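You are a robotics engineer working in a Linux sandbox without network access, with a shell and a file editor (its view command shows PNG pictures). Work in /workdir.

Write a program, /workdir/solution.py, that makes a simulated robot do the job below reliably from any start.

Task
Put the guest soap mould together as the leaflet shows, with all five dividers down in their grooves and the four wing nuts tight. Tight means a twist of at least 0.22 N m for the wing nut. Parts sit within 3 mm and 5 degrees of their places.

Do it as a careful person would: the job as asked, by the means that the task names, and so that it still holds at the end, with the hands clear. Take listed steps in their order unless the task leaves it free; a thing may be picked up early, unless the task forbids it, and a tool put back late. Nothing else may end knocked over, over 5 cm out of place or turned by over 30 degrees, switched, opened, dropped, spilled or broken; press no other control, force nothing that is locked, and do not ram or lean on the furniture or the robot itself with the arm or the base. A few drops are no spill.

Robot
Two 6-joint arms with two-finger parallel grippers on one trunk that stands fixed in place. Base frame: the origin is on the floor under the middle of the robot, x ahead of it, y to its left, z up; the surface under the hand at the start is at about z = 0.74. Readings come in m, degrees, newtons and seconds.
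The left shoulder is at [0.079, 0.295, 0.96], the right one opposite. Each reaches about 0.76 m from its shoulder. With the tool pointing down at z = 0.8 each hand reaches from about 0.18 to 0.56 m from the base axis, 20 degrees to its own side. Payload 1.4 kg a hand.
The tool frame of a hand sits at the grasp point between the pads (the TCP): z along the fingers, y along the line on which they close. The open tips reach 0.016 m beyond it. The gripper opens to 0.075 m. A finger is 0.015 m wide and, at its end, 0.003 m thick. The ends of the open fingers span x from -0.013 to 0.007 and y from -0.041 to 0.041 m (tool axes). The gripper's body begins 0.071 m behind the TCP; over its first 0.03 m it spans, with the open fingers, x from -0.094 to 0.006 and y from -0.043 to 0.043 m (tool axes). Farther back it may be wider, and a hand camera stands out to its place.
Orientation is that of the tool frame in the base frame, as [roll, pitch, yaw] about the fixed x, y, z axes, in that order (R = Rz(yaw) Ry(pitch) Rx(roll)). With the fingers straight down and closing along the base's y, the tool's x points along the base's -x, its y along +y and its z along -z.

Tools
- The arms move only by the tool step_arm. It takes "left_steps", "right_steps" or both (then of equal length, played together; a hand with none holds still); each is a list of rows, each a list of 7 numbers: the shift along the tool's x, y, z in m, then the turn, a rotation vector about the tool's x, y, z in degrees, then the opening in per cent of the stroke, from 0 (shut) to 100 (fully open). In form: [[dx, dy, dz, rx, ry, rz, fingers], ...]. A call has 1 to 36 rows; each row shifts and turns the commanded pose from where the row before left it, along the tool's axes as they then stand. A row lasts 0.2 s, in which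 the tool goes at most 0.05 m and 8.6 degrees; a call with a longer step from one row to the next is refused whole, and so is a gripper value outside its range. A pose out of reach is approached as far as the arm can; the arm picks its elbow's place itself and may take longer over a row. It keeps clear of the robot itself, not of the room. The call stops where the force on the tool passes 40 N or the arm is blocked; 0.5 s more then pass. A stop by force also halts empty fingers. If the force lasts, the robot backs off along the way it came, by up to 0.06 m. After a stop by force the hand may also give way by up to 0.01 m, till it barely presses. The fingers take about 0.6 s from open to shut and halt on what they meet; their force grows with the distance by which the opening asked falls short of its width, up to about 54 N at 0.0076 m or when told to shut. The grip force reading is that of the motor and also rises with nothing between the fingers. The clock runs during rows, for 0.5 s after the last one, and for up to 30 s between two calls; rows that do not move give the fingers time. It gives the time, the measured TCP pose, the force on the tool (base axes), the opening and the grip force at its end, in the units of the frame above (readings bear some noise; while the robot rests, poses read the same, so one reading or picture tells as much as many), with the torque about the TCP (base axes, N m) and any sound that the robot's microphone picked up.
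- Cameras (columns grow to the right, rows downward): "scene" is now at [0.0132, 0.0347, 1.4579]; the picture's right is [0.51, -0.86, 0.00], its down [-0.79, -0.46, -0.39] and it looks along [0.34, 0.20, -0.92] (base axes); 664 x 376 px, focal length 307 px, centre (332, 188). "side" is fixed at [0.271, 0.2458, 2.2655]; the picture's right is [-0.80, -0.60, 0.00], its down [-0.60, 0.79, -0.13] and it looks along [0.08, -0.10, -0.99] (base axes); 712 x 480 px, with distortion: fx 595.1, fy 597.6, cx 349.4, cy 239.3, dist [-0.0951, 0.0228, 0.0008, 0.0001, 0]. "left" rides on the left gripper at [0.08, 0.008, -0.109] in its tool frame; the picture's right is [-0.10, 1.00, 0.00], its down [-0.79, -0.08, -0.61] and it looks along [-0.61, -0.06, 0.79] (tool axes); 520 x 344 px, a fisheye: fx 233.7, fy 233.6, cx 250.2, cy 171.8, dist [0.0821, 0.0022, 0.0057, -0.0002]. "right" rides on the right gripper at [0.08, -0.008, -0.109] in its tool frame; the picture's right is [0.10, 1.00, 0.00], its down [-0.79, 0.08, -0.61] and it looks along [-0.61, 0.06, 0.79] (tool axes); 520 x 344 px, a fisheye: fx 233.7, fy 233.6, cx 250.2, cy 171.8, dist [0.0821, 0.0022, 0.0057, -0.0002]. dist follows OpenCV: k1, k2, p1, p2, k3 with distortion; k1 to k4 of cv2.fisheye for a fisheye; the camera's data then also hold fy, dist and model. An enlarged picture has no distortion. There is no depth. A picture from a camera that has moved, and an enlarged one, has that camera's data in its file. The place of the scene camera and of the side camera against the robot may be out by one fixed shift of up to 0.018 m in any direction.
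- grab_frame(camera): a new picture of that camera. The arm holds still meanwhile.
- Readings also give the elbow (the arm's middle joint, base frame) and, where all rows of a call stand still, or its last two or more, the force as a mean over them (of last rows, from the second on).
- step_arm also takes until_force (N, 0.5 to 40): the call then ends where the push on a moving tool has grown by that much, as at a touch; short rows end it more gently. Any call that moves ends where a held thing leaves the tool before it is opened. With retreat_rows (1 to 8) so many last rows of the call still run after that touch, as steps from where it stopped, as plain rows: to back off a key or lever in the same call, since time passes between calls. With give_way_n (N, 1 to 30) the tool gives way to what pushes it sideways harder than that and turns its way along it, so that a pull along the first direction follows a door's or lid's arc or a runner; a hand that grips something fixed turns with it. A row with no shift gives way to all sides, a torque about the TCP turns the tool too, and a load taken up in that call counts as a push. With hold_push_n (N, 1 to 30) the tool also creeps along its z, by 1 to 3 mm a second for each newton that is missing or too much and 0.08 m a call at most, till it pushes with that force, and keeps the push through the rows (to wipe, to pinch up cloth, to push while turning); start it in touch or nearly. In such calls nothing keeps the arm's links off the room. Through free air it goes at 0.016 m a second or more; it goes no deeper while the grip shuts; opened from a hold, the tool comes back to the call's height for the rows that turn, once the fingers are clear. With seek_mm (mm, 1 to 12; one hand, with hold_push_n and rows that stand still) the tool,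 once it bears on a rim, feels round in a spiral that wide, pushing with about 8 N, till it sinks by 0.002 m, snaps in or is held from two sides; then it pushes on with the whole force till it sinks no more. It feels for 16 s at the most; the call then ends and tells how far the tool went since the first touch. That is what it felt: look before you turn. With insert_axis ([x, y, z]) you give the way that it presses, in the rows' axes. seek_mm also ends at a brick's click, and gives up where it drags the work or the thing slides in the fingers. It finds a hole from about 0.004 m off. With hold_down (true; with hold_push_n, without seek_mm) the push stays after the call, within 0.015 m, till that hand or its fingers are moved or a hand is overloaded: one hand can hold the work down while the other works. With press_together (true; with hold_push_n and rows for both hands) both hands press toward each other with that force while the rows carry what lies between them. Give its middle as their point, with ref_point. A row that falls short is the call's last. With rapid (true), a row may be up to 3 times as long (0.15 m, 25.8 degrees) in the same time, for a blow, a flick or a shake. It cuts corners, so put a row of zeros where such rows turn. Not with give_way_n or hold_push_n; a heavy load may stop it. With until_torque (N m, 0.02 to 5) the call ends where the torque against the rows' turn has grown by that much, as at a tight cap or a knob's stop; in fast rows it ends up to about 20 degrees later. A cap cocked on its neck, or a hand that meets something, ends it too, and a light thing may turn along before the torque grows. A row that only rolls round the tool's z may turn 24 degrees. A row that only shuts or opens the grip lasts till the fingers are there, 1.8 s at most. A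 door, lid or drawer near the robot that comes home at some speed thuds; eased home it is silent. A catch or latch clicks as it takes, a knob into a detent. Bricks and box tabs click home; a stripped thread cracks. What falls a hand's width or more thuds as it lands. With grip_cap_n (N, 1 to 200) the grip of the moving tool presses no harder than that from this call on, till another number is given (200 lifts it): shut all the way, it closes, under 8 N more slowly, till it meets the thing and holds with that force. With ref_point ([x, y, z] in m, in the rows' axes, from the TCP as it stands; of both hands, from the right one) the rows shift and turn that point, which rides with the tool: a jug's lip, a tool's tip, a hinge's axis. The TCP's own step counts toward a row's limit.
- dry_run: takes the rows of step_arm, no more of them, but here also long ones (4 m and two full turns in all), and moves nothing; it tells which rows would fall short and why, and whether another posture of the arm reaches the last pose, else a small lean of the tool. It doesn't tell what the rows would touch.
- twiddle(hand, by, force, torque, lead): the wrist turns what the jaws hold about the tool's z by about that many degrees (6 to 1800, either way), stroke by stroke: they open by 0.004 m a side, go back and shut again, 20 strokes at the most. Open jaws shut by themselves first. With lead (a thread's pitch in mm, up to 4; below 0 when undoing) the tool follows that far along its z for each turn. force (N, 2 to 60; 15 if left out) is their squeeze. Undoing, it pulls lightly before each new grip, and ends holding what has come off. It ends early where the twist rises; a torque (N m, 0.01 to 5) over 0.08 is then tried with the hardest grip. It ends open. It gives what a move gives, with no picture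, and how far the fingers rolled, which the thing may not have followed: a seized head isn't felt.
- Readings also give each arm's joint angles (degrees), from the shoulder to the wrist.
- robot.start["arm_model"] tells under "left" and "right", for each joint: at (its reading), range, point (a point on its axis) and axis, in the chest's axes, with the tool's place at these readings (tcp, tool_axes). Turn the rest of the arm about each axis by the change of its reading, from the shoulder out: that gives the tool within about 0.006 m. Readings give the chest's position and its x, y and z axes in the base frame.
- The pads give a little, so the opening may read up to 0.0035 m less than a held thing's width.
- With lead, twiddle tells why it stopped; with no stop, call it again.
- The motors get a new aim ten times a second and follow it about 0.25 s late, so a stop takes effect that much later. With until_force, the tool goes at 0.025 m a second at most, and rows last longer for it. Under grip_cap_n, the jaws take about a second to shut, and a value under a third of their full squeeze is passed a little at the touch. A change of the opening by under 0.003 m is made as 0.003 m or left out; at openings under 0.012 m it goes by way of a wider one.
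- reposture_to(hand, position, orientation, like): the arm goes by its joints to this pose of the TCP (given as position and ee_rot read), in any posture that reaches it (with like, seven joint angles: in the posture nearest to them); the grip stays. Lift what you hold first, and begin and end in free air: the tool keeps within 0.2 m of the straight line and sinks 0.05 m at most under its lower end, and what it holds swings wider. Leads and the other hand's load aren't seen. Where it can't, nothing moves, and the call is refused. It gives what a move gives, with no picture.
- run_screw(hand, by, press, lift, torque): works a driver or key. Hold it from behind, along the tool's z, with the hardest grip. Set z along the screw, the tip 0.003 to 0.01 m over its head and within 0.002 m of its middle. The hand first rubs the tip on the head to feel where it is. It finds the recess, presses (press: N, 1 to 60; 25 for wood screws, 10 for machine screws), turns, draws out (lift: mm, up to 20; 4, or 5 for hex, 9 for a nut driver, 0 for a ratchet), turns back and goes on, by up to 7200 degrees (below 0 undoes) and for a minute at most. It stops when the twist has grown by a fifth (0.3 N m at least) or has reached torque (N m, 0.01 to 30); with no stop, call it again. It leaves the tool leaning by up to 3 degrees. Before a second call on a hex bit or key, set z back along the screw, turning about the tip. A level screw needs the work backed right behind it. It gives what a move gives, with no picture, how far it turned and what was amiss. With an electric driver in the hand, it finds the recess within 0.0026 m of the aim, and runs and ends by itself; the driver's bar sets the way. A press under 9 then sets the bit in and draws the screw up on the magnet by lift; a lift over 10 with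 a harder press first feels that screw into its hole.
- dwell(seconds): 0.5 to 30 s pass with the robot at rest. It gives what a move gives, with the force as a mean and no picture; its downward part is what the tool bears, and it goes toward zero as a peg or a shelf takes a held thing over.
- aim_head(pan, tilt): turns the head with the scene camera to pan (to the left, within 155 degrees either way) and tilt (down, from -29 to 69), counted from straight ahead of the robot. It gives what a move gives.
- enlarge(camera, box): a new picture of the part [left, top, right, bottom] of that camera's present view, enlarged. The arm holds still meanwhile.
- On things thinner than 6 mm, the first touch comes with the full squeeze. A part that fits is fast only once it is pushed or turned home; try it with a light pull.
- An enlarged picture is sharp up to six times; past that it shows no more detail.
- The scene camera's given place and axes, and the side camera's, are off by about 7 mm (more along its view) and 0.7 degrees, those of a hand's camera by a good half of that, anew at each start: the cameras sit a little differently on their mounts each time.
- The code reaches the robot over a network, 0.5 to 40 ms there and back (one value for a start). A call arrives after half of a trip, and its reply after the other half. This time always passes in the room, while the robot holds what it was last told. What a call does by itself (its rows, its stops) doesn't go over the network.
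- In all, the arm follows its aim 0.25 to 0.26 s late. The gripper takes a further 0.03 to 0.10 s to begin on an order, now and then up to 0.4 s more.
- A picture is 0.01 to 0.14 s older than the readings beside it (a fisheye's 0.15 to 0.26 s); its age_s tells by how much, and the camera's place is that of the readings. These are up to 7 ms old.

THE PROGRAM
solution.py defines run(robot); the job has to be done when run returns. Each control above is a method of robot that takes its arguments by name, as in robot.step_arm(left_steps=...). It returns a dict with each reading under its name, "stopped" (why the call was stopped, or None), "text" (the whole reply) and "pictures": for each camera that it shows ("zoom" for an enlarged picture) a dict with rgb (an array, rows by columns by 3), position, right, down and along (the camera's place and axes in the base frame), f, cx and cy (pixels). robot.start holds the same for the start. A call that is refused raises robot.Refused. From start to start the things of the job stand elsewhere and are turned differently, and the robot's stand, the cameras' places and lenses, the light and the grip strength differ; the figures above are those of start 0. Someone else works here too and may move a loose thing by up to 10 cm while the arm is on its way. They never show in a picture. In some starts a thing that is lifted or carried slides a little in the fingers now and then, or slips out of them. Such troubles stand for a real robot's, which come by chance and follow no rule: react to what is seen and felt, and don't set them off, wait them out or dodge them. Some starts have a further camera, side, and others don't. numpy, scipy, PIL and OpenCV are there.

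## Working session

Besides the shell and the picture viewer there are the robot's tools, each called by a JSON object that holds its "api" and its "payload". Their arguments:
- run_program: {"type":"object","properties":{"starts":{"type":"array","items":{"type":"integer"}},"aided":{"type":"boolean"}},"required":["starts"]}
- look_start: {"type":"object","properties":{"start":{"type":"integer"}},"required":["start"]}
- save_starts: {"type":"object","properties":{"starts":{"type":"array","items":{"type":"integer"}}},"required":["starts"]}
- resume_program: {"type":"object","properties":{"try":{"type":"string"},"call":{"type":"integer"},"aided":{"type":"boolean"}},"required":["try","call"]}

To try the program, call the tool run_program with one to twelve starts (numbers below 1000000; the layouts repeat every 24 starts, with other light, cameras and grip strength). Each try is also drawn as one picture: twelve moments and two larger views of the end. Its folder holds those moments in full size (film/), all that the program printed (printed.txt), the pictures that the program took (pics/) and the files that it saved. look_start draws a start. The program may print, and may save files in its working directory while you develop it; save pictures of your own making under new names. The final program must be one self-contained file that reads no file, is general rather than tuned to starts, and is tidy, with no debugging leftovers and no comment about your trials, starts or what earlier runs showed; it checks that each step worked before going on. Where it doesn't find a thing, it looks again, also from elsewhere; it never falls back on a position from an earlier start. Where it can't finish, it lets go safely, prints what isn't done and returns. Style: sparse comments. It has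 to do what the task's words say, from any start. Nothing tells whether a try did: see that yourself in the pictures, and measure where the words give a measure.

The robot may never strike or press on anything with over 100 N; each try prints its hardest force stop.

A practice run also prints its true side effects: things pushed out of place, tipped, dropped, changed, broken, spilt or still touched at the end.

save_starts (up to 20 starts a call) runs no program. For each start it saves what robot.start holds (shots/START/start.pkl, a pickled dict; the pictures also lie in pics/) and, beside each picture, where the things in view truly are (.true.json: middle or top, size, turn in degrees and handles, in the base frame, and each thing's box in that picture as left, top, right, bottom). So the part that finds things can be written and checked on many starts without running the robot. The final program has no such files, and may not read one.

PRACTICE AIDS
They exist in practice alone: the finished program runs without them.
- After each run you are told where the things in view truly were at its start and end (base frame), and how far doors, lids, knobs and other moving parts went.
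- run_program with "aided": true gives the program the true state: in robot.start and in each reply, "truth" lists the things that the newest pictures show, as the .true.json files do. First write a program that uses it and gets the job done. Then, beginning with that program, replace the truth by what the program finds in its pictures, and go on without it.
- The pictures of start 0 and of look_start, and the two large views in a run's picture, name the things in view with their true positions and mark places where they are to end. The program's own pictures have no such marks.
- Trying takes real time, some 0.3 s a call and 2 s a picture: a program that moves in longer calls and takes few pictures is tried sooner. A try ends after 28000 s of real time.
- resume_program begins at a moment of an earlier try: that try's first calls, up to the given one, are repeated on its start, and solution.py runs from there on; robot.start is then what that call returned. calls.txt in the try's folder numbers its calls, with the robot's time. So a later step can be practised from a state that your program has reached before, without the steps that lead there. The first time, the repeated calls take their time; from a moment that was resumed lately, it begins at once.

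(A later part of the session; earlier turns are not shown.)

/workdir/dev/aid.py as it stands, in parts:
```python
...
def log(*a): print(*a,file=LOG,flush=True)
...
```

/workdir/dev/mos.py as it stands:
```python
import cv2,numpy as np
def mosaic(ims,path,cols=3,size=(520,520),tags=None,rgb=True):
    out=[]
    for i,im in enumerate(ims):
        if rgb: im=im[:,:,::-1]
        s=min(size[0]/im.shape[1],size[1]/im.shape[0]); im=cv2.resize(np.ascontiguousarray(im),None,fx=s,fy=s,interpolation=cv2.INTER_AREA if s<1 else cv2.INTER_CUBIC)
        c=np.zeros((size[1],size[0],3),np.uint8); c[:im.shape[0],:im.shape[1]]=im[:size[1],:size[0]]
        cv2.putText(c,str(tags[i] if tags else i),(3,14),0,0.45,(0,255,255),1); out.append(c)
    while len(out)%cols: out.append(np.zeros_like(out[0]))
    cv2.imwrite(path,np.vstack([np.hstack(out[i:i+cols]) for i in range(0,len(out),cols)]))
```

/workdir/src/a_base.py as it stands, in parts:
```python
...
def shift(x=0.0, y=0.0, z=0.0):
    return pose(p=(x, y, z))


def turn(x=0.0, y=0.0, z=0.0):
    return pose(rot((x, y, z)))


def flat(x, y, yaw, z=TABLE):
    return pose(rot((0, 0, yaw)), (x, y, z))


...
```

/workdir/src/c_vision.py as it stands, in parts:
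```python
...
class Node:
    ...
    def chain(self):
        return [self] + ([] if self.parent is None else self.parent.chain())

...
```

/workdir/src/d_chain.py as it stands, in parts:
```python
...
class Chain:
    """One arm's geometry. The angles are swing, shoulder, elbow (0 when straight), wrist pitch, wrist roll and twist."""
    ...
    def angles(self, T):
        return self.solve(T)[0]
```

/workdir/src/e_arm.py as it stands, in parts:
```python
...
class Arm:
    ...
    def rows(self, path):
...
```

```bash
cd /workdir; cat dev/lib.py dev/aid.py dev/exp_nut.py dev/top.py; cat solution.py; ls runs; cat shots/0/pics/*scene.true.json | head -c 3000
```

```text
import glob,pickle,json,sys,os,time
for _f in sorted(glob.glob('/workdir/src/*.py')): exec(compile(open(_f).read(),_f,'exec'))
sys.path.insert(0,'/workdir/dev')
from mos import mosaic
np.set_printoptions(precision=2,suppress=True,linewidth=200)
def truth(s):
    T={}
    for f in glob.glob(f'/workdir/shots/{s%24}/pics/*.true.json'):
        for t in json.load(open(f))['things']: T[(t['name'],tuple(t['centre']))]=t
    return [T[k] for k in sorted(T)]
KEY={'mould base':'base','long mould wall':'long','short mould wall':'short','clamp bar':'bar','long divider':'yellow','short divider':'blue','wing nut':'nut'}
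def true_parts(things,S):
    out=[]
    for t in things:
        k=KEY[t['name']]
        if k in S: out.append(Node(flat(*t['centre'][:2],t['yaw']*DEG,t['foot_top_z'][0]),S[k]))
    return out
def draw(fit,picture,z=2):
    im=cv2.resize(np.clip(picture.rgb,0,255).astype(np.uint8),None,fx=z,fy=z,interpolation=cv2.INTER_CUBIC)
    for m in fit.matches:
        if m['picture'] is not picture: continue
        uv=picture.project(apply(inv(m['view'].camera.world)@m['part'].world,m['X']))
        ok=(m['worth']>0.15)&(np.abs(m['error'])<np.hypot(0.8,0.5*MM*m['scale']))
        for p,o,r in zip(uv,ok,m['rim']):
            cv2.circle(im,tuple(int(v) for v in ((p+0.5)*z-0.5)*16),16,((0,255,0) if r else (0,255,255)) if o else ((255,0,0) if r else (255,0,255)),-1,cv2.LINE_AA,4)
    return im
PAL=np.array([(0,90,0),(120,120,120),(255,170,80),(130,40,20),(255,255,0),(0,80,255),(255,0,255),(255,255,255),(0,0,0),(0,0,0)],np.float32)
def classmap(p):
    c=p.classify(p.rgb).copy(); c[...,GREY]-=c[...,WHITE]+c[...,BLACK]; c[...,STEEL]=0
    return np.clip(c@PAL,0,255).astype(np.uint8)
def add_rack(parts,S):
    dv=[p for p in parts if 'divider' in p.shape.name]
    c=np.mean([p.T[:3,3] for p in dv],0); parts.append(Node(flat(c[0],c[1],yaw_of(dv[0].T)),S['rack'])); return parts
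def group_shots(o):
    G=[]
    for tag,r,p in o:
        if p.get('model')=='fisheye': G.append([p])
        else: G[-1].append(p)
    return G
S=SHAPES
def wire(im,picture,Tc,part,z=1,col=(255,0,0),others=None):
    e=visible_edges(part,View(Node(Tc),[]),others or [part]); uv=picture.project(apply(inv(Tc)@part.world,e['X']))
    for p in uv[picture.inside(uv)]: cv2.circle(im,tuple(int(v) for v in ((p+0.5)*z-0.5)*16),16,col,-1,cv2.LINE_AA,4)
def hull(im,picture,Tc,T,solid,z=1,col=(255,255,0)):
    c=solid.corners; X=np.vstack([c[i]+(c[j]-c[i])*np.linspace(0,1,8)[:,None] for i in range(len(c)) for j in range(i)])
    uv=picture.project(apply(inv(Tc)@T,X)); h=cv2.convexHull(np.clip((uv+0.5)*z-0.5,-9999,9999).astype(np.float32)); cv2.polylines(im,[(h*16).astype(np.int32)],True,col,1,cv2.LINE_AA,4)
def bright(picture,z=1): return cv2.resize(np.clip(255*(picture.rgb/255.)**0.65,0,255).astype(np.uint8),None,fx=z,fy=z,interpolation=cv2.INTER_CUBIC)
def read_pose(r,h): return pose(Rotation.from_euler('xyz',r[h+'_ee_rot'],degrees=True).as_matrix(),r[h+'_position'])
MOUNT={}
_st=pickle.load(open('/workdir/shots/0/start.pkl','rb'))
for _h in HANDS: MOUNT[_h]=inv(read_pose(_st,_h))@Picture(_st['pictures'][_h]).given
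U=sigmas(1,1,1,1,1,1)
exec(open('/workdir/dev/lib.py').read())
LOG=open('log.txt','w'); NPIC=[0]
def log(*a): print(*a,file=LOG,flush=True)
START=int(os.getcwd().split('start')[-1].split('_')[0]) if 'start' in os.getcwd() else 0
def snap(fit,view,tag):
    NPIC[0]+=1; mosaic([draw(fit,p) for p in view.pictures],f'fit{NPIC[0]:03d}_{tag}.jpg',cols=len(view.pictures),size=(700,700) if len(view.pictures)>1 else (1040,690))
_fit=Eyes.fit
def fit_logged(self,arm,view,*a,tag='',**k):
    T=arm.tool.T.copy(); old={p:p.T.copy() for p in self.parts}; t=time.time(); f=_fit(self,arm,view,*a,**k); snap(f,view,tag)
    log(f'fit{NPIC[0]}',tag,arm.hand,'%.1fs'%(time.time()-t),'tool',untwist(inv(T)@arm.tool.T)/U,' '.join('%s:%.2f/%d'%(p.kind,*f.support(p)) for p in f.nodes[1:]))
    if arm.held: log('    held change',untwist(inv(old[arm.held])@arm.held.T)/U,'sd',np.sqrt(np.diag(f.doubt(arm.held)))/U)
    return f
Eyes.fit=fit_logged
def aided_parts():
    parts=[Part(KEY[t['name']],flat(*t['centre'][:2],t['yaw']*DEG,t['foot_top_z'][0])) for t in truth(START)]
    dv=[p for p in parts if p.kind in('yellow','blue')]; c=np.mean([p.T[:3,3] for p in dv],0)
    return parts+[Part('rack',flat(c[0],c[1],yaw_of(dv[0].T)))]
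exec(open('/workdir/dev/aid.py').read())
def run(robot):
    L,R=arms=[Arm(robot,h) for h in HANDS]; eyes=Eyes(robot,arms); eyes.parts=parts=aided_parts()
    base=[p for p in parts if p.kind=='base'][0]
    L.run([np.array([75,0,83,97,0,0])*DEG])
    A=R
    def over(A,T): A.run([A.angles_for(T)])
    over(A,flat(0.36,-0.1,0.8,0.92)@DOWN); A.settle(flat(0.36,-0.1,0.8,0.92)@DOWN)
    log('mount',eyes.calibrate_mount(A),untwist(inv(MOUNT[A.hand])@A.camera.T)/U)
    eyes.fit(A,eyes.view(A),tag='first')
    nut=min([p for p in parts if p.kind=='nut'],key=lambda p:np.linalg.norm(p.middle[:2]-(0.294,-0.086)))
    G=shift(z=TIP+0.0015)@DOWN
    A.opening=0.04
    T=shift(z=0.07)@nut.world@G; over(A,T); A.settle(T); eyes.fit(A,eyes.view(A,[nut.middle]),{nut:sigmas(3,3,.1,.1,.1,5)},tag='nut')
    T=shift(z=0.022)@nut.world@G; A.glide(T); A.settle(T); eyes.fit(A,eyes.view(A,[nut.middle]),{nut:sigmas(2,2,.1,.1,.1,3)},tag='nut2')
    T=nut.world@G; A.settle(shift(z=0.008)@T,shake=1.8); A.glide(T,0.003); log('at grasp',untwist(inv(T)@A.tool.T)/U)
    A.jaws(0); log('width',A.width,A.reply['text'][-600:]); nut.attach(A.tool); A.held=nut; nut.T[1,3]=0; nut.sigma=GRIPPED
    A.glide(shift(z=0.12)@A.tool.T,0.025); eyes.fit(A,eyes.view(A,[nut.middle],43),{nut:sigmas(2,1,2,3,3,8)},tag='held')
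    log('grip',untwist(inv(G)@inv(nut.T))/U)
    stud=min([(x,y) for x in (-STUD_X,STUD_X) for y in (-STUD_Y,STUD_Y)],key=lambda s:np.linalg.norm(apply(base.world,(*s,0))[:2]-(0.06,-0.3)))
    def goal(dz,yaw=1.2): return flat(*apply(base.world,(*stud,0))[:2],yaw,TABLE+STUD_TOP+dz)@turn(z=np.pi)@inv(turn(z=np.pi)@nut.T@turn(z=np.pi)@turn(z=np.pi))@np.eye(4) if 0 else flat(*apply(base.world,(*stud,0))[:2],yaw,TABLE+STUD_TOP+dz)@inv(nut.T)
    tip=lambda:apply(base.world,(*stud,STUD_TOP))
    over(A,goal(0.03)); A.settle(goal(0.03)); eyes.fit(A,eyes.view(A,[tip()]),tag='stud')
    A.settle(goal(0.02)); eyes.fit(A,eyes.view(A,[tip()]),tag='stud2')
    log('settled',A.settle(goal(0.004),sigmas(.5,.5,1.5,1,1,1),10,1.8))
    def state(tag): log(tag,'nut',(nut.world[:3,3]-tip())/MM,'yaw %.0f'%(yaw_of(nut.world)/DEG),'F',A.force,'M',A.torque,'w',A.width,A.reply['stopped'],[l for l in A.reply['text'].split('\n') if ':' not in l or 'sound' in l])
    state('above'); A.glide(goal(-0.008),0.002); A.wait(); state('pressed'); eyes.fit(A,eyes.view(A,[tip()]),tag='on'); state('seen')
    yaw=1.2
    for stroke in range(5):
        z=(nut.world[2,3]-tip()[2])
        for k in range(3 if stroke or 1 else 2):
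            A.run(A.track([goal(z-0.005,yaw-(k*8+i+1)*7.5*DEG) for i in range(8)])+[]); A.wait(); state(f'turn{stroke}.{k}')
        A.run(A.track([goal(z-0.001,yaw-np.pi)]))
        A.jaws(0.05); state('open'); A.held=None; nut.attach(None); eyes.fit(A,eyes.view(A,[tip()]),{nut:sigmas(1,1,2,3,3,8)},tag='free'); state('seen'); log('   tilt',nut.world[:3,2]/DEG)
        z=(nut.world[2,3]-tip()[2]); nut.T=nut.T@turn(z=np.pi); yaw=yaw_of(nut.world)
        g=lambda y:flat(*tip()[:2],y,tip()[2]+z)@G
        A.run(A.track([g(yaw-np.pi+(i+1)*7.5*DEG) for i in range(24)])); A.settle(g(yaw),shake=1.6,tries=2)
        A.jaws(0); nut.attach(A.tool); A.held=nut; nut.T[1,3]=0; state('shut')
    A.jaws(0.05); A.held=None; nut.attach(None); A.glide(shift(z=0.05)@A.tool.T); eyes.fit(A,eyes.view(A,[tip()]),{nut:sigmas(1,1,2,3,3,8)},tag='end'); state('end')
import sys,pickle,json,glob
sys.path.insert(0,'/workdir/dev')
from kin import *
def truth(s):
    T={}
    for f in glob.glob(f'/workdir/shots/{s%24}/pics/*.true.json'):
        for t in json.load(open(f))['things']: T[(t['name'],tuple(t['centre']))]=t
    return [T[k] for k in sorted(T)]
def topview(tiles,z=0.74,res=0.002,xr=(0.1,0.9),yr=(-0.45,0.75)):
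    xs=np.arange(xr[1],xr[0],-res); ys=np.arange(yr[1],yr[0],-res)
    X,Y=np.meshgrid(xs,ys,indexing='ij'); P=np.c_[X.ravel(),Y.ravel(),np.full(X.size,z)]
    out=np.zeros(X.shape+(3,),np.uint8)
    for p in tiles:
        uv=project(p,P).reshape(X.shape+(2,)).astype(np.float32); h,w=p['rgb'].shape[:2]
        m=(uv[...,0]>=0)&(uv[...,0]<=w-1)&(uv[...,1]>=0)&(uv[...,1]<=h-1)
        out[m]=cv2.remap(p['rgb'],uv[...,0],uv[...,1],cv2.INTER_LINEAR)[m]
    return out
if __name__=='__main__':
    from mos import mosaic
    ims=[];S=list(map(int,sys.argv[1:]))
    for s in S:
        d=pickle.load(open(f'/workdir/data/survey{s}.pkl','rb')); im=topview(d['tiles'])
        for y in (0.3,-0.3): cv2.circle(im,(int((0.75-y)/0.002),int((0.9-0.06)/0.002)),int(0.46/0.002),(255,0,0),1)
        ims.append(im)
    mosaic(ims,'/workdir/pics/a.png',cols=3,size=(600,400),tags=S)
import sys,pickle,os
sys.path.insert(0,'/workdir/dev')
from kin import *
def run(robot):
    L=SimpleArm(robot,'left'); R=SimpleArm(robot,'right'); out={'start':{k:v for k,v in robot.start.items() if k!='pictures'}}
    n=int(os.getcwd().split('start')[-1])
    for A in (L,R): goq(A,np.radians([-75,0,97,83,90,0]))
    robot.aim_head(pan=15,tilt=58)
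    out['full']=robot.grab_frame(camera='scene')['pictures']['scene']
    out['tiles']=[robot.enlarge(camera='scene',box=[i*221,j*125,i*221+222,j*125+126])['pictures']['zoom'] for j in range(3) for i in range(3)]
    out['hand']=[]
    pickle.dump(out,open(f'/workdir/data/survey{n}.pkl','wb'))
003_start5
004_start5
005_start5
006_start5
007_start5
008_start5
009_start0
010_start0
011_start0
012_start0
012_start1
012_start10
012_start11
012_start2
012_start3
012_start4
012_start5
012_start6
012_start7
012_start8
012_start9
013_start0
014_start0
015_start0
016_start0
017_start0
018_start12
018_start13
018_start14
018_start15
018_start16
018_start17
018_start18
018_start19
018_start20
018_start21
018_start22
018_start23
{"time_s": 0.0, "things": [{"name": "mould base", "centre": [0.442, 0.121, 0.783], "size": [0.248, 0.176, 0.087], "yaw": -95.0, "tilt": 0, "foot_top_z": [0.74, 0.827], "box": [335, 103, 452, 196]}, {"name": "long mould wall", "centre": [0.577, 0.408, 0.761], "size": [0.244, 0.018, 0.042], "yaw": 26.0, "tilt": 0, "foot_top_z": [0.74, 0.782], "box": [319, 31, 331, 105]}, {"name": "short mould wall", "centre": [0.306, 0.439, 0.761], "size": [0.135, 0.012, 0.042], "yaw": -172.0, "tilt": 0, "foot_top_z": [0.74, 0.782], "box": [248, 106, 278, 155]}, {"name": "clamp bar", "centre": [0.252, 0.156, 0.747], "size": [0.172, 0.03, 0.015], "yaw": -87.0, "tilt": 0, "foot_top_z": [0.74, 0.755], "box": [312, 178, 380, 219]}, {"name": "long mould wall", "centre": [0.32, 0.311, 0.761], "size": [0.244, 0.018, 0.042], "yaw": 173.0, "tilt": 0, "foot_top_z": [0.74, 0.782], "box": [272, 110, 337, 186]}, {"name": "short mould wall", "centre": [0.288, 0.5, 0.761], "size": [0.135, 0.012, 0.042], "yaw": 3.0, "tilt": 0, "foot_top_z": [0.74, 0.782], "box": [236, 102, 258, 139]}, {"name":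 "clamp bar", "centre": [0.307, 0.13, 0.747], "size": [0.172, 0.03, 0.015], "yaw": -89.0, "tilt": 0, "foot_top_z": [0.74, 0.755], "box": [333, 165, 399, 206]}, {"name": "long divider", "centre": [0.501, -0.039, 0.771], "size": [0.177, 0.003, 0.05], "yaw": -1.0, "tilt": 0, "foot_top_z": [0.746, 0.796], "box": [443, 121, 477, 182]}, {"name": "long divider", "centre": [0.5, -0.074, 0.771], "size": [0.177, 0.003, 0.05], "yaw": -1.0, "tilt": 0, "foot_top_z": [0.746, 0.796], "box": [456, 127, 490, 189]}, {"name": "short divider", "centre": [0.5, -0.109, 0.771], "size": [0.133, 0.003, 0.05], "yaw": -1.0, "tilt": 0, "foot_top_z": [0.746, 0.796], "box": [473, 139, 501, 189]}, {"name": "short divider", "centre": [0.499, -0.144, 0.771], "size": [0.133, 0.003, 0.05], "yaw": -1.0, "tilt": 0, "foot_top_z": [0.746, 0.796], "box": [486, 145, 514, 195]}, {"name": "short divider", "centre": [0.499, -0.179, 0.771], "size": [0.133, 0.003, 0.05], "yaw": -1.0, "tilt": 0, "foot_top_z": [0.746, 0.796], "box": [499, 152, 528, 202]}, {"name": "wing nut", "centre": [0.361, -0.067, 0.749], "size": [0.034, 0.015, 0.018], "yaw": 155.0, "tilt": 0, "foot_top_z": [0.74, 0.758], "box": [441, 199, 453, 208]}, {"name": "wing nut", "centre": [0.355, -0.139, 0.749], "size": [0.034, 0.015, 0.018], "yaw": -99.0, "tilt": 0, "foot_top_z": [0.74, 0.758], "box": [467, 215, 481, 225]}, {"name": "wing nut", "centre": [0.581, 0.019, 0.749], "size": [0.034, 0.015, 0.018], "yaw": -132.0, "tilt": 0, "foot_top_z": [0.74, 0.758], "box": [444, 117, 452, 128]}, {"name": "wing nut", "centre": [0.294, -0.086, 0.749], "size": [0.034, 0.015, 0.018], "yaw": -4.0, "tilt": 0, "foot_top_z": [0.74, 0.758], "box": [439, 224, 448, 237]}]}
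```

View /workdir/start0/pics/000_scene.png

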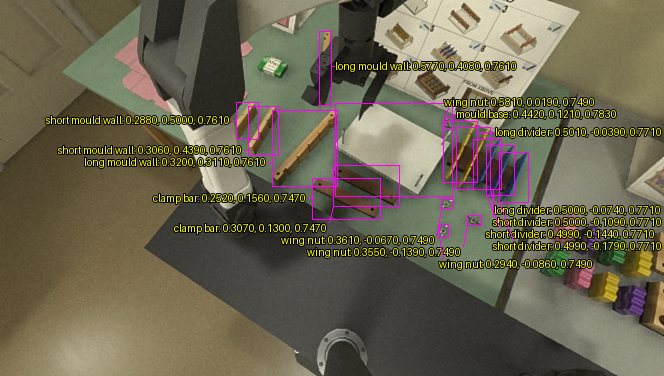

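```bash
cd /workdir; python3 dev/top.py 0 1 2 3 4 5 6 7 8 9 10 11; cp pics/a.png pics/topA.png; python3 dev/top.py 12 13 14 15 16 17 18 19 20 21 22 23; cp pics/a.png pics/topB.png; cat dev/mos.py
```

```text
import cv2,numpy as np
def mosaic(ims,path,cols=3,size=(520,520),tags=None,rgb=True):
    out=[]
    for i,im in enumerate(ims):
        if rgb: im=im[:,:,::-1]
        s=min(size[0]/im.shape[1],size[1]/im.shape[0]); im=cv2.resize(np.ascontiguousarray(im),None,fx=s,fy=s,interpolation=cv2.INTER_AREA if s<1 else cv2.INTER_CUBIC)
        c=np.zeros((size[1],size[0],3),np.uint8); c[:im.shape[0],:im.shape[1]]=im[:size[1],:size[0]]
        cv2.putText(c,str(tags[i] if tags else i),(3,14),0,0.45,(0,255,255),1); out.append(c)
    while len(out)%cols: out.append(np.zeros_like(out[0]))
    cv2.imwrite(path,np.vstack([np.hstack(out[i:i+cols]) for i in range(0,len(out),cols)]))
```

View /workdir/pics/topA.png

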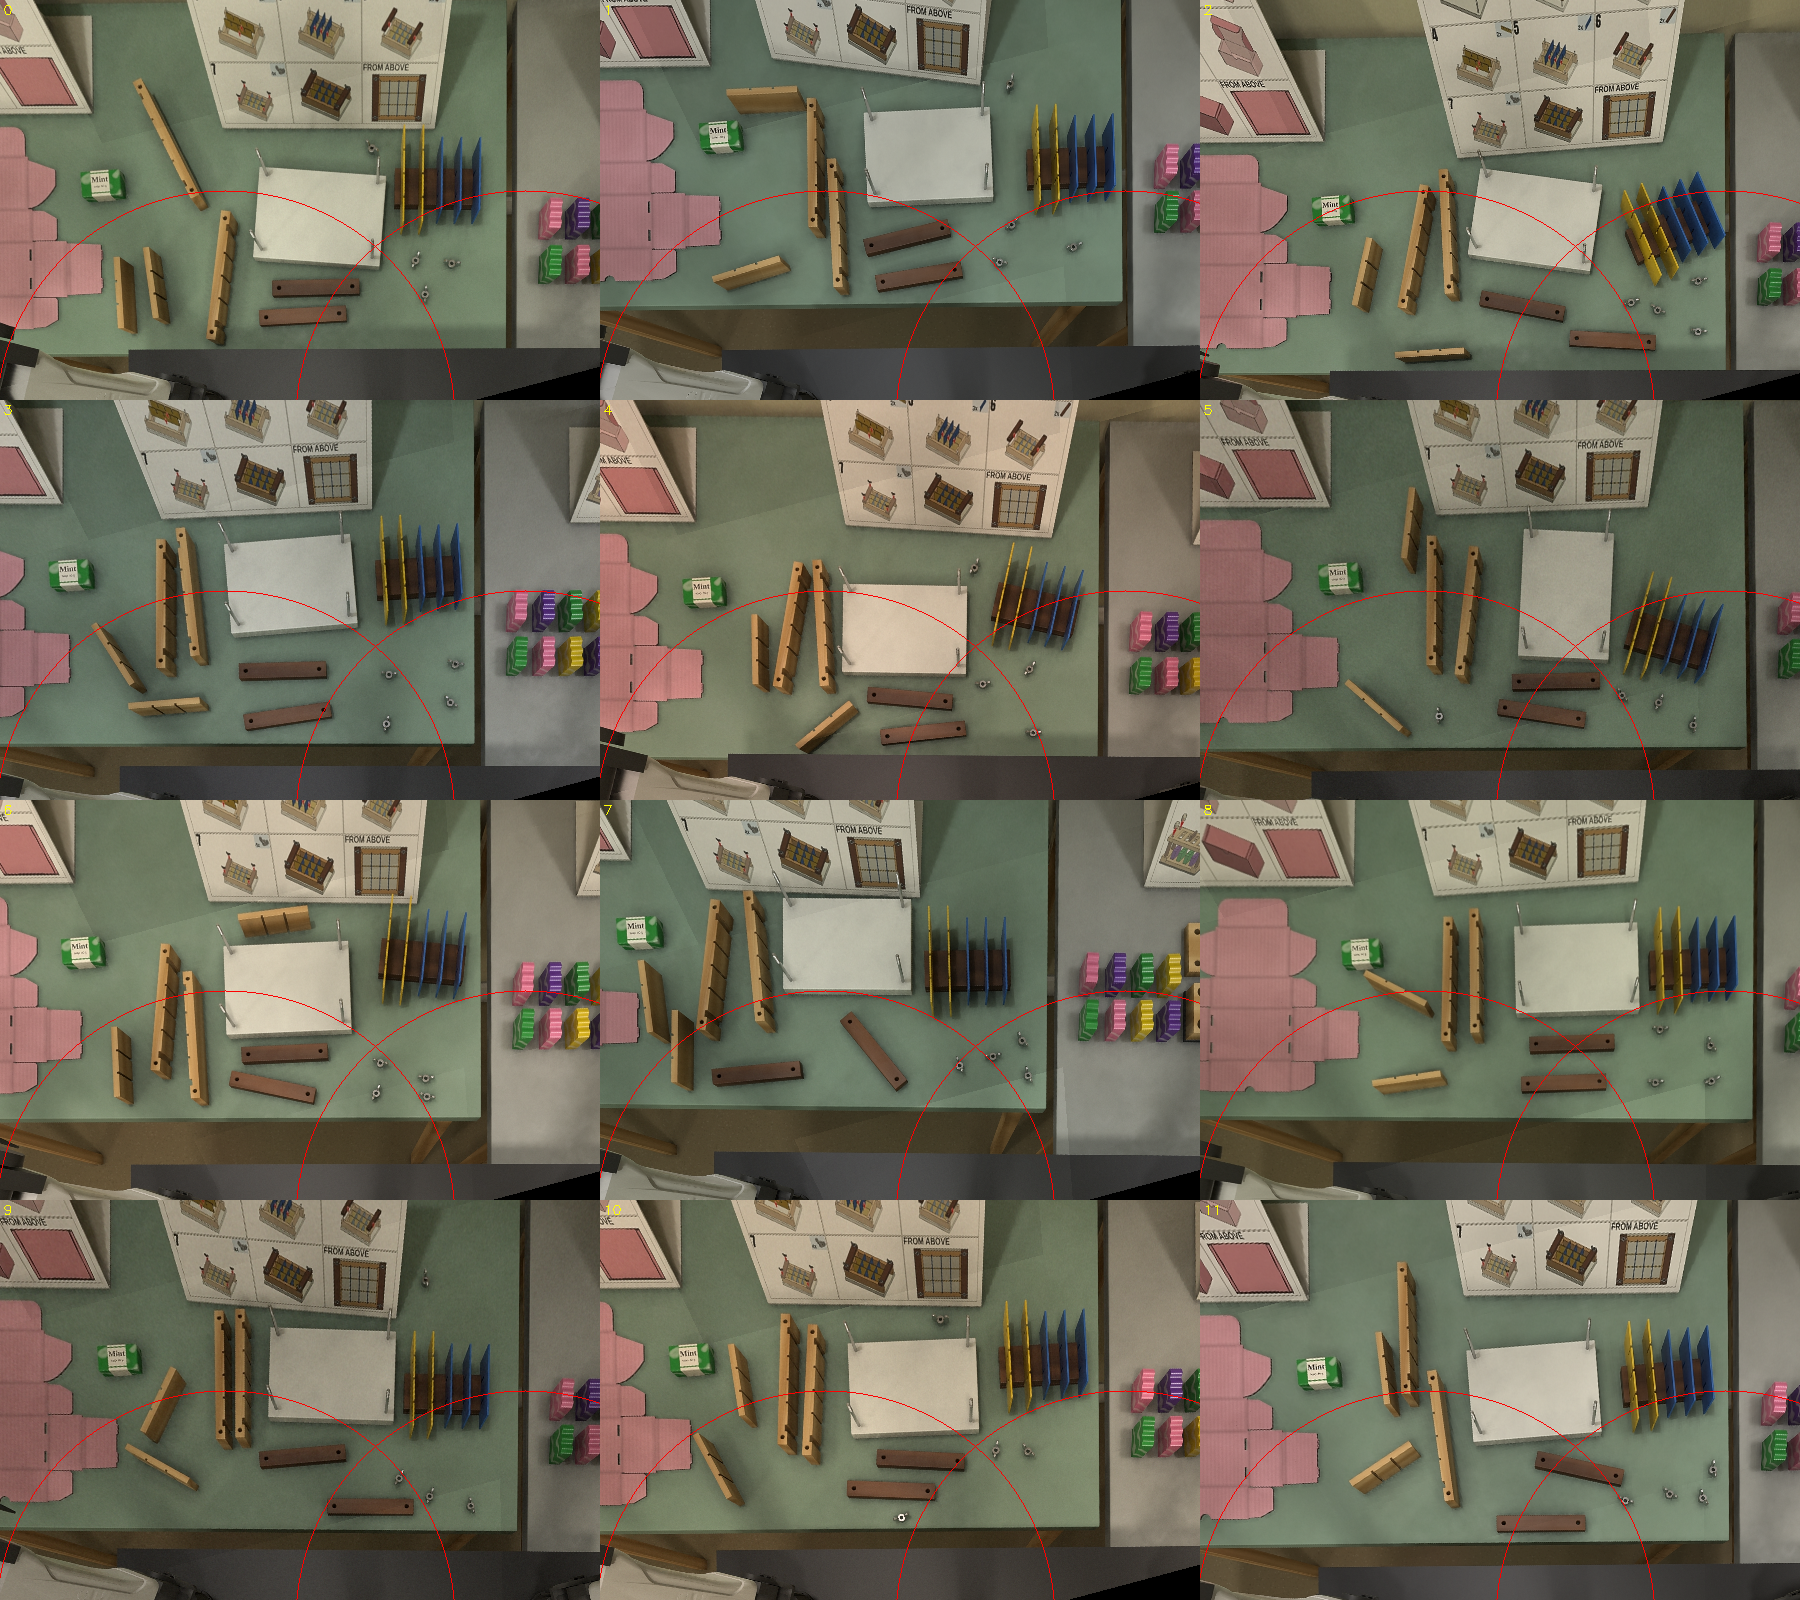

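View /workdir/pics/topB.png

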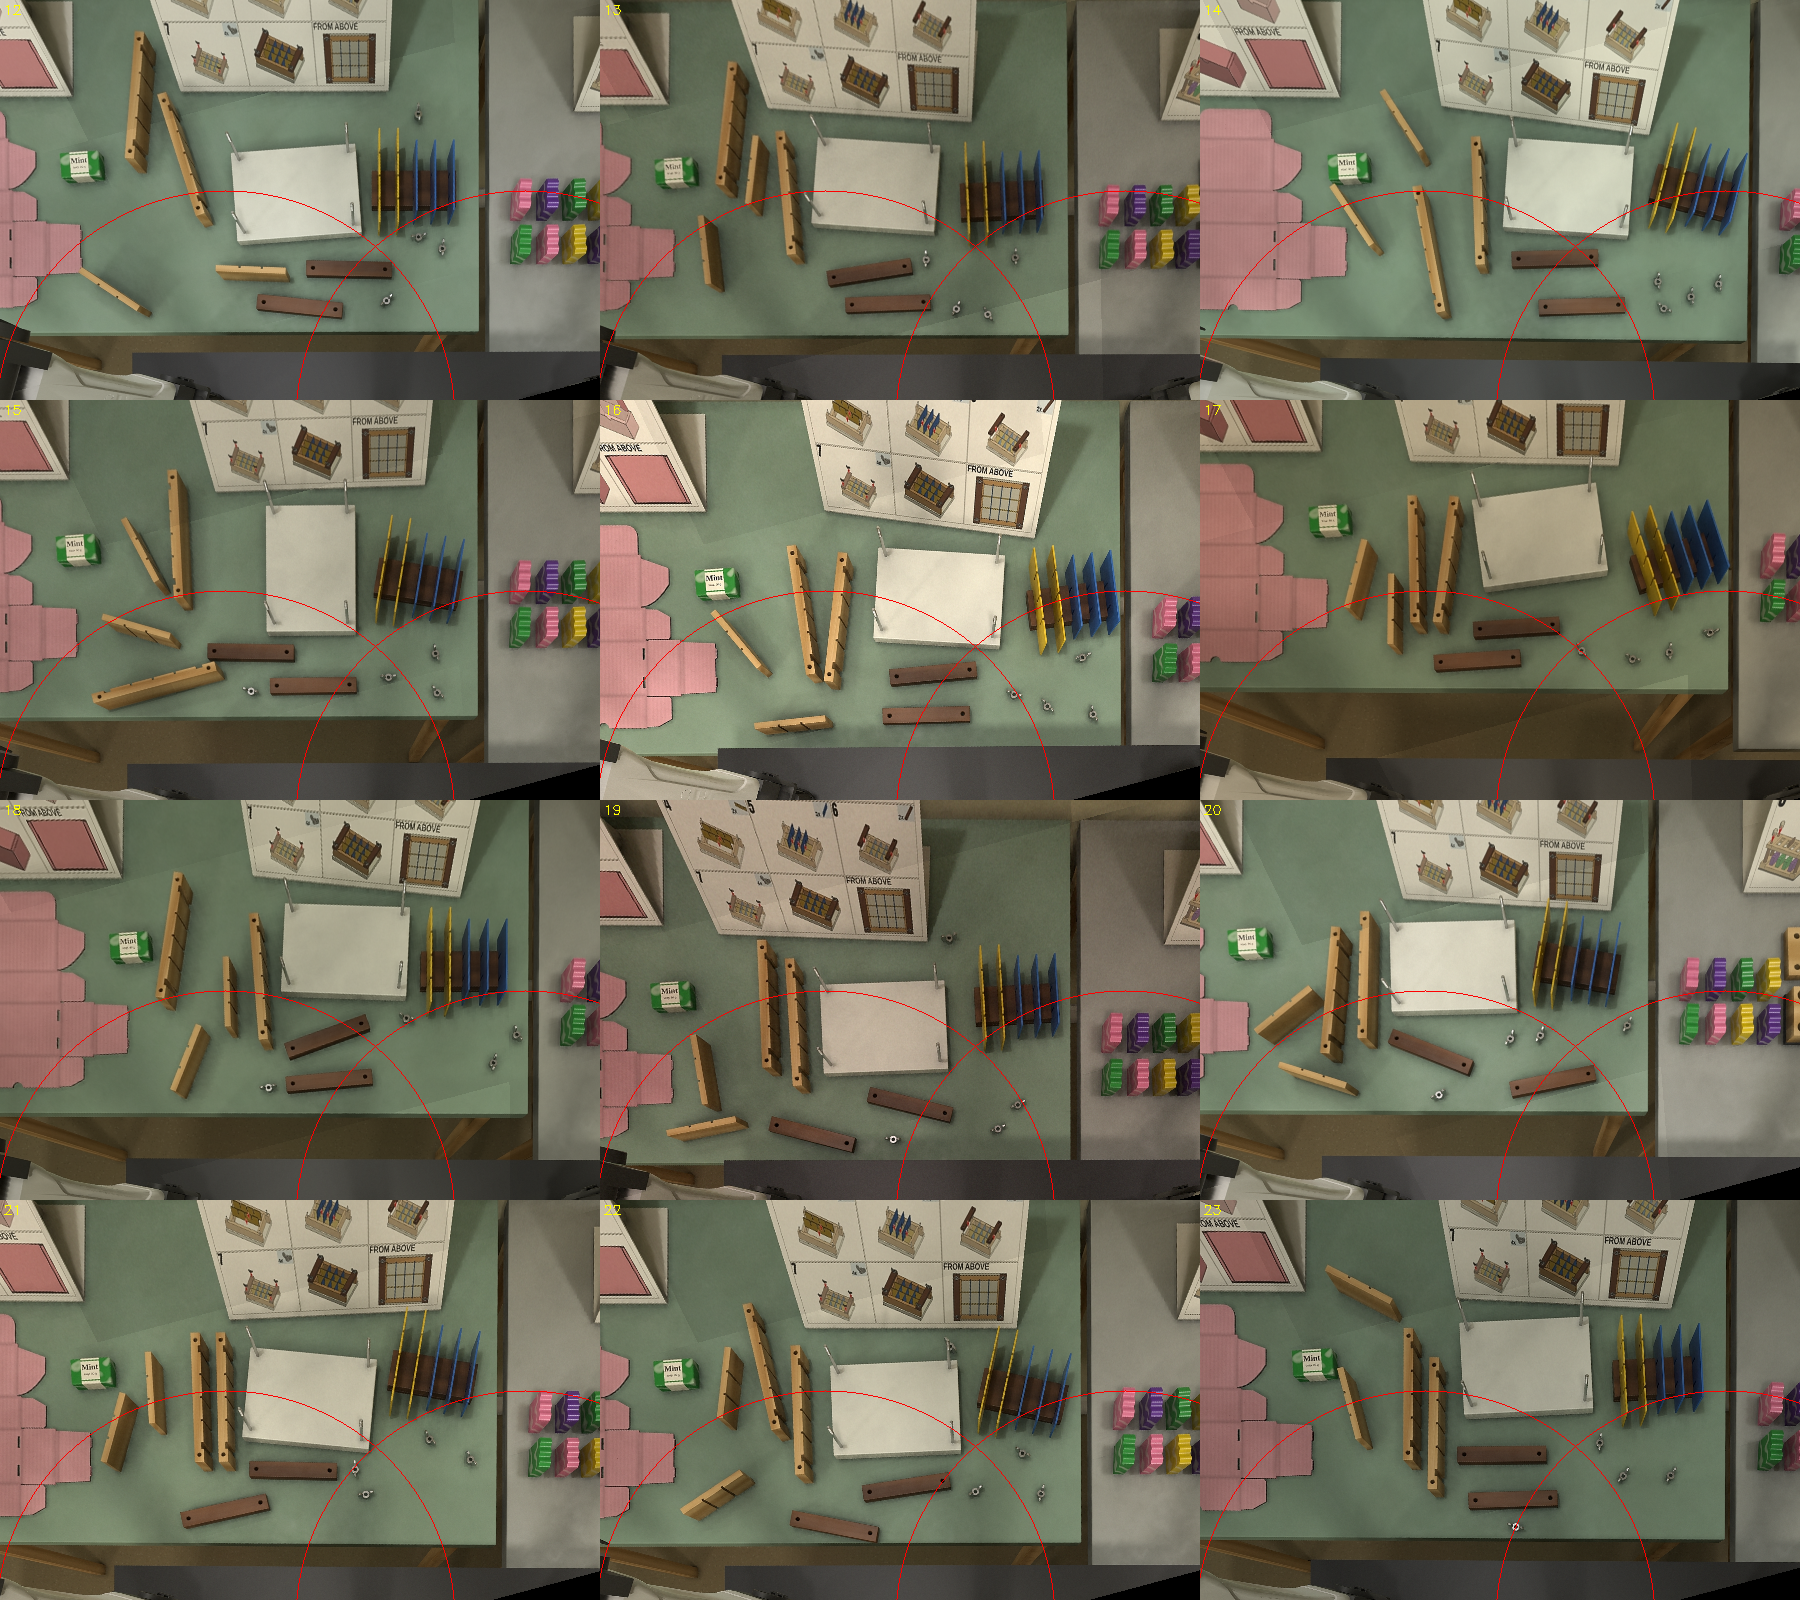

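```bash
cd /workdir; for d in runs/018_*; do echo $d $(stat -c '%w | %y' $d/calls.txt | cut -c12-23,50-62) $(ls --time-style=full-iso -l $d/pics | sed -n '2p;$p' | awk '{print $7}' | cut -c1-12); done; ls -l --time-style=full-iso data/survey1[2-9].pkl | awk '{print $7}'; ls runs/017_start0 | head -30; head -20 runs/017_start0/calls.txt; tail -3 runs/017_start0/calls.txt; cat runs/017_start0/log.txt | cut -c1-220 | head -40
python3 - <<'E'
exec(open('/workdir/dev/lib.py').read())
st=pickle.load(open('/workdir/shots/0/start.pkl','rb'))
c=Chain(st,'left'); print(c.root,c.offset,c.links,c.hand,c.limits/DEG)
c=Chain(st,'right'); print(c.root,c.offset,c.links,c.hand,c.limits/DEG)
print([k for k in st])
E
```

```text
runs/018_start12 00:04:51.17600:00:00.0000 00:00:00.000 00:00:00.000
runs/018_start13 00:04:32.51600:00:00.0000 00:00:00.000 00:00:00.000
runs/018_start14 00:04:11.09600:00:00.0000 00:00:00.000 00:00:00.000
runs/018_start15 00:04:10.78800:00:00.0000 00:00:00.000 00:00:00.000
runs/018_start16 00:04:33.34000:00:00.0000 00:00:00.000 00:00:00.000
runs/018_start17 00:04:52.02000:00:00.0000 00:00:00.000 00:00:00.000
runs/018_start18 00:04:51.10800:00:00.0000 00:00:00.000 00:00:00.000
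runs/018_start19 00:04:50.82400:00:00.0000 00:00:00.000 00:00:00.000
runs/018_start20 00:04:10.47200:00:00.0000 00:00:00.000 00:00:00.000
runs/018_start21 00:04:32.31600:00:00.0000 00:00:00.000 00:00:00.000
runs/018_start22 00:04:09.99200:00:00.0000 00:00:00.000 00:00:00.000
runs/018_start23 00:04:32.39600:00:00.0000 00:00:00.000 00:00:00.000
00:04:45.504371711
00:04:25.032371711
00:04:05.372371711
00:04:04.976371711
00:04:26.872371711
00:04:46.440371711
00:04:45.248371711
00:04:44.636371711
calls.txt
film
film.png
fit001_first.jpg
fit002_nut.jpg
fit003_nut2.jpg
fit004_held.jpg
fit005_stud.jpg
fit006_stud2.jpg
fit007_on.jpg
fit008_free.jpg
fit009_free.jpg
fit010_free.jpg
fit011_free.jpg
fit012_free.jpg
fit013_end.jpg
log.txt
pics
printed.txt
solution.py
1 3.0 s step_arm
2 5.7 s step_arm
3 8.3 s step_arm
4 8.3 s grab_frame
5 8.4 s enlarge
6 8.4 s enlarge
7 8.9 s grab_frame
8 12.9 s step_arm
9 15.5 s step_arm
10 15.5 s grab_frame
11 15.6 s enlarge
12 17.6 s step_arm
13 20.1 s step_arm
14 20.2 s grab_frame
15 20.2 s enlarge
16 23.3 s step_arm
17 24.5 s step_arm
18 25.8 s step_arm
19 27.4 s step_arm
20 28.4 s step_arm
107 172.1 s step_arm
108 172.1 s grab_frame
109 172.2 s enlarge
mount True [ 4.5  -1.21 -7.54 -0.    0.   -0.08]
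fit1 first right 1.9s tool [-0.28 -2.29 -2.2  -0.18 -0.51 -3.93] bar:0.95/122 yellow:0.73/48 yellow:0.74/62 base:0.09/5 blue:0.98/117 blue:0.75/89 blue:0.83/99 rack:0.92/82
fit2 nut right 0.4s tool [-2.41 -0.7  -0.8   0.84  0.32  0.05] bar:1.00/101 bar:1.00/148 yellow:0.96/47 yellow:0.00/0 base:0.89/184 blue:0.00/0 blue:0.00/0 blue:0.66/21 nut:0.57/77 rack:0.82/18
fit3 nut2 right 0.5s tool [-0.14 -0.33 -0.37  0.05  0.01  0.03] bar:1.00/92 bar:0.79/117 yellow:0.75/12 yellow:0.00/0 base:0.99/90 blue:0.00/0 blue:0.00/0 blue:0.00/0 nut:0.56/74 nut:0.65/53 rack:0.00/0
at grasp [ 0.7  -0.04 -0.06  0.07  0.1  -0.  ]
width 0.0133 0, 0.0, 0.0, 97.2, 82.4, 90.4, 0.0]
left_elbow: [0.065, 0.3189, 1.224]
right_position: [0.2925, -0.0818, 0.7567]
right_ee_rot: [179.4, 0.5, -178.5]
right_force: [0.1, -1.1, 0.3]
right_mean force: [0.06, -0.26, 0.75]
right_torque: [-0.01, -0.03, -0.01]
right_gripper_width: 0.0133
right_grip_force: 53.2
right_joint angles: [38.3, 35.1, 0.0, 113.8, 30.3, 89.8, 36.8]
right_elbow: [0.1949, -0.194, 1.1761]
right joints allow a turn about the tool's z of: [80.0, -160.0]
chest position: [-0.0001, 0.0001, 0.96]
chest axes: [[1.0, 0.0, 0.0], [0.0, 1.0, 0.0], [0.0, 0.0, 1.0]]
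head pan, tilt: [30.4, 66.9]
fit4 held right 0.6s tool [-0.76  0.7   0.04 -0.04 -0.06 -0.01] bar:0.99/147 bar:0.99/146 yellow:0.91/93 yellow:1.00/6 base:0.89/147 blue:0.51/33 blue:1.00/18 blue:0.00/0 nut:0.86/114 rack:0.53/17
    held change [ 0.51  0.58 -0.78  3.72  1.27 -7.7 ] sd [1.03 0.16 1.2  0.59 1.23 0.29]
grip [ 2.44  0.3  -0.24  3.85 -1.09 -7.91]
fit5 stud right 0.5s tool [ 0.15 -1.38  0.66  0.23  0.11 -0.05] bar:1.00/148 bar:0.75/113 yellow:0.99/169 yellow:0.80/127 base:0.87/136 blue:0.96/52 nut:0.43/50 rack:0.91/68
    held change [ 0.15  0.39  0.55 -0.1   0.09 -1.08] sd [0.58 0.1  0.77 0.38 0.66 0.3 ]
fit6 stud2 right 0.5s tool [-0.18 -0.07  0.01  0.04 -0.03  0.04] bar:0.98/145 bar:0.62/91 yellow:0.99/169 yellow:0.79/125 base:0.87/118 blue:0.94/32 nut:0.55/72 rack:0.93/68
    held change [-0.36  0.09 -0.12 -0.11  0.19 -1.06] sd [0.57 0.11 0.71 0.36 0.62 0.29]
settled True
above nut [-0.04 -0.02  4.4 ] yaw 69 F [-0.4 -0.3 -0.3] M [ 0.01 -0.04 -0.03] w 0.0133 None []
pressed nut [ 0.46  0.62 -2.93] yaw 69 F [-0.5   1.63  2.41] M [-0.01 -0.01 -0.02] w 0.0133 None []
fit7 on right 0.5s tool [-0.38 -0.22 -0.9   0.07 -0.06 -0.05] bar:0.99/147 bar:0.50/66 yellow:0.99/153 yellow:0.79/124 base:0.96/109 blue:0.81/13 nut:0.70/92 nut:0.97/57 rack:0.90/62
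    held change [-0.31  0.09 -0.03 -0.    0.19 -0.95] sd [0.57 0.12 0.73 0.36 0.64 0.29]
seen nut [ 0.36  0.81 -2.07] yaw 68 F [-0.5   1.63  2.41] M [-0.01 -0.01 -0.02] w 0.0133 None []
turn0.0 nut [ 0.55  1.44 -4.93] yaw 9 F [ 0.13 -0.76  0.23] M [0.51 0.05 0.06] w 0.0133 None []
turn0.1 nut [ 1.73 -0.13 -5.35] yaw -51 F [1.12 0.67 0.15] M [ 0.32 -0.24  0.08] w 0.0133 None []
turn0.2 nut [ 0.1  -0.29 -5.14] yaw -82 F [1.   0.55 0.09] M [ 0.05 -0.53  0.01] w 0.0133 None []
open nut [ 0.13 -0.55 -3.76] yaw -82 F [ 1.58  1.87 -0.64] M [-0.02 -0.03  0.04] w 0.0504 None []
fit8 free right 0.5s tool [ 0.73  0.48 -0.07 -0.3  -0.1  -0.07] bar:1.00/21 bar:0.76/37 yellow:0.73/52 yellow:0.81/66 base:0.52/27 blue:0.92/12 blue:1.00/15 blue:0.00/0 nut:0.74/98 rack:0.92/36
seen nut [ 1.   -1.88 -6.11] yaw -90 F [ 1.58  1.87 -0.64] M [-0.02 -0.03  0.04] w 0.0504 None []
   tilt [-0.84 -1.95 57.26]
[0.06 0.3  0.96] 0.019962464777677123 [0.26 0.25 0.07] [0.04 0.   0.17] [[-160.5   160.5 ]
 [ -87.99  118.01]
 [ -11.76  161.24]
 [ -74.25  101.75]
 [ -88.     88.  ]
 [-118.    118.  ]]
[ 0.06 -0.3   0.96] 0.01999449924354198 [0.26 0.25 0.07] [0.04 0.   0.17] [[-160.5   160.5 ]
 [ -87.99  118.01]
 [ -11.77  161.23]
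 [ -74.24  101.76]
 [ -88.     88.  ]
 [-118.    118.  ]]
['stopped', 'text', 'clock', 'left_position', 'left_ee_rot', 'left_force', 'left_torque', 'left_gripper_width', 'left_grip_force', 'left_joint angles', 'left_elbow', 'right_position', 'right_ee_rot', 'right_force', 'right_torque', 'right_gripper_width', 'right_grip_force', 'right_joint angles', 'right_elbow', 'chest position', 'chest axes', 'head pan, tilt', 'pictures', 'arm_model']
```

View /workdir/start0/pics/000_side.png

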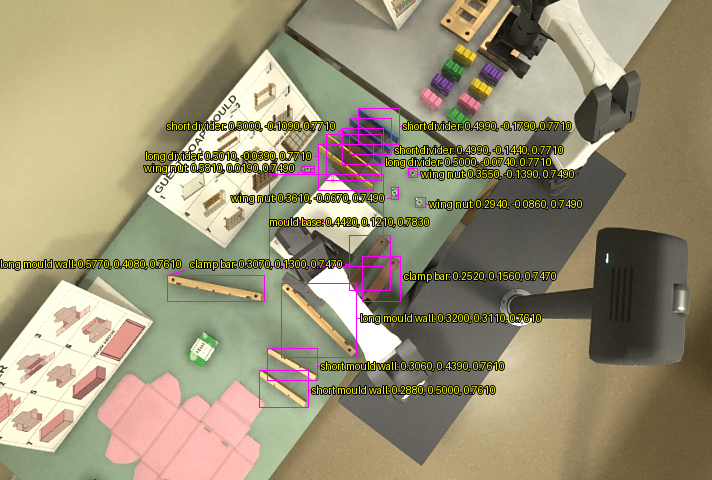

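```bash
cd /workdir; cat > solution.py <<'E'
exec(open('/workdir/dev/aid.py').read())
def run(robot):
    L,R=arms=[Arm(robot,h) for h in HANDS]
    R.run([np.array([-75,0,83,97,0,0])*DEG])
    A=L
    for y in (0.05,0.3,0.5):
      for z in (0.765,0.88):
        for yaw,lean in ((0,0),(0,20),(-90,0),(90,0),(-60,-15)):
            T=flat(0.36,y,yaw*DEG,z)@DOWN@turn(y=lean*DEG)
            xs=np.arange(0.36,0.09,-0.01)
            q=A.chain.angles(T)
            if abs(q[5])>117*DEG: continue
            aim=A.aim; rows=A.rows([A.chain.angles(shift(x=x-0.36)@T) for x in xs]); A.aim=aim
            try: r=robot.dry_run(left_steps=rows); log(y,z,yaw,lean,r['text'][:330].replace('\n',' | '))
            except robot.Refused as e: log('ref',e)
E
```

```text
(no output)
```

{"api": "run_program", "payload": {"starts": [2]}}

```text
start 2: the program ran to its end; ended at 3 s after 27 calls; force stops 0; side effects: none; picture: runs/019_start2/film.png
truly, at the start (base frame, m): mould base middle [0.484, 0.087, 0.783], turned 82.0 degrees; long mould wall middle [0.449, 0.258, 0.761], turned -177.0 degrees; short mould wall middle [0.371, 0.422, 0.761], turned 168.0 degrees; clamp bar middle [0.243, -0.068, 0.747], turned -93.0 degrees; long mould wall middle [0.42, 0.322, 0.761], turned 170.0 degrees; short mould wall middle [0.212, 0.289, 0.761], turned -86.0 degrees; clamp bar middle [0.313, 0.113, 0.747], turned -101.0 degrees; long divider middle [0.436, -0.12, 0.771], turned 23.0 degrees; long divider middle [0.449, -0.153, 0.771], turned 23.0 degrees; short divider middle [0.463, -0.185, 0.771], turned 23.0 degrees; short divider middle [0.477, -0.217, 0.771], turned 23.0 degrees; short divider middle [0.49, -0.249, 0.771], turned 23.0 degrees;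 wing nut middle [0.363, -0.241, 0.749], turned 96.0 degrees; wing nut middle [0.32, -0.106, 0.749], turned 104.0 degrees; wing nut middle [0.305, -0.159, 0.749], turned -120.0 degrees; wing nut middle [0.261, -0.24, 0.749], turned -97.0 degrees
truly, at the end (base frame, m): mould base middle [0.484, 0.087, 0.783], turned 82.0 degrees; long mould wall middle [0.449, 0.258, 0.761], turned -177.0 degrees; short mould wall middle [0.371, 0.422, 0.761], turned 168.0 degrees; clamp bar middle [0.243, -0.068, 0.747], turned -93.0 degrees; long mould wall middle [0.42, 0.322, 0.761], turned 170.0 degrees; short mould wall middle [0.212, 0.289, 0.761], turned -86.0 degrees; clamp bar middle [0.313, 0.113, 0.747], turned -101.0 degrees; long divider middle [0.436, -0.12, 0.771], turned 23.0 degrees; long divider middle [0.449, -0.153, 0.771], turned 23.0 degrees; short divider middle [0.463, -0.185, 0.771], turned 23.0 degrees; short divider middle [0.477, -0.217, 0.771], turned 23.0 degrees; short divider middle [0.49, -0.249, 0.771], turned 23.0 degrees; wing nut middle [0.363, -0.241, 0.749], turned 96.0 degrees; wing nut middle [0.32, -0.106, 0.749], turned 104.0 degrees; wing nut middle [0.305, -0.159, 0.749], turned -120.0 degrees; wing nut middle [0.261, -0.24, 0.749], turned -97.0 degrees
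```

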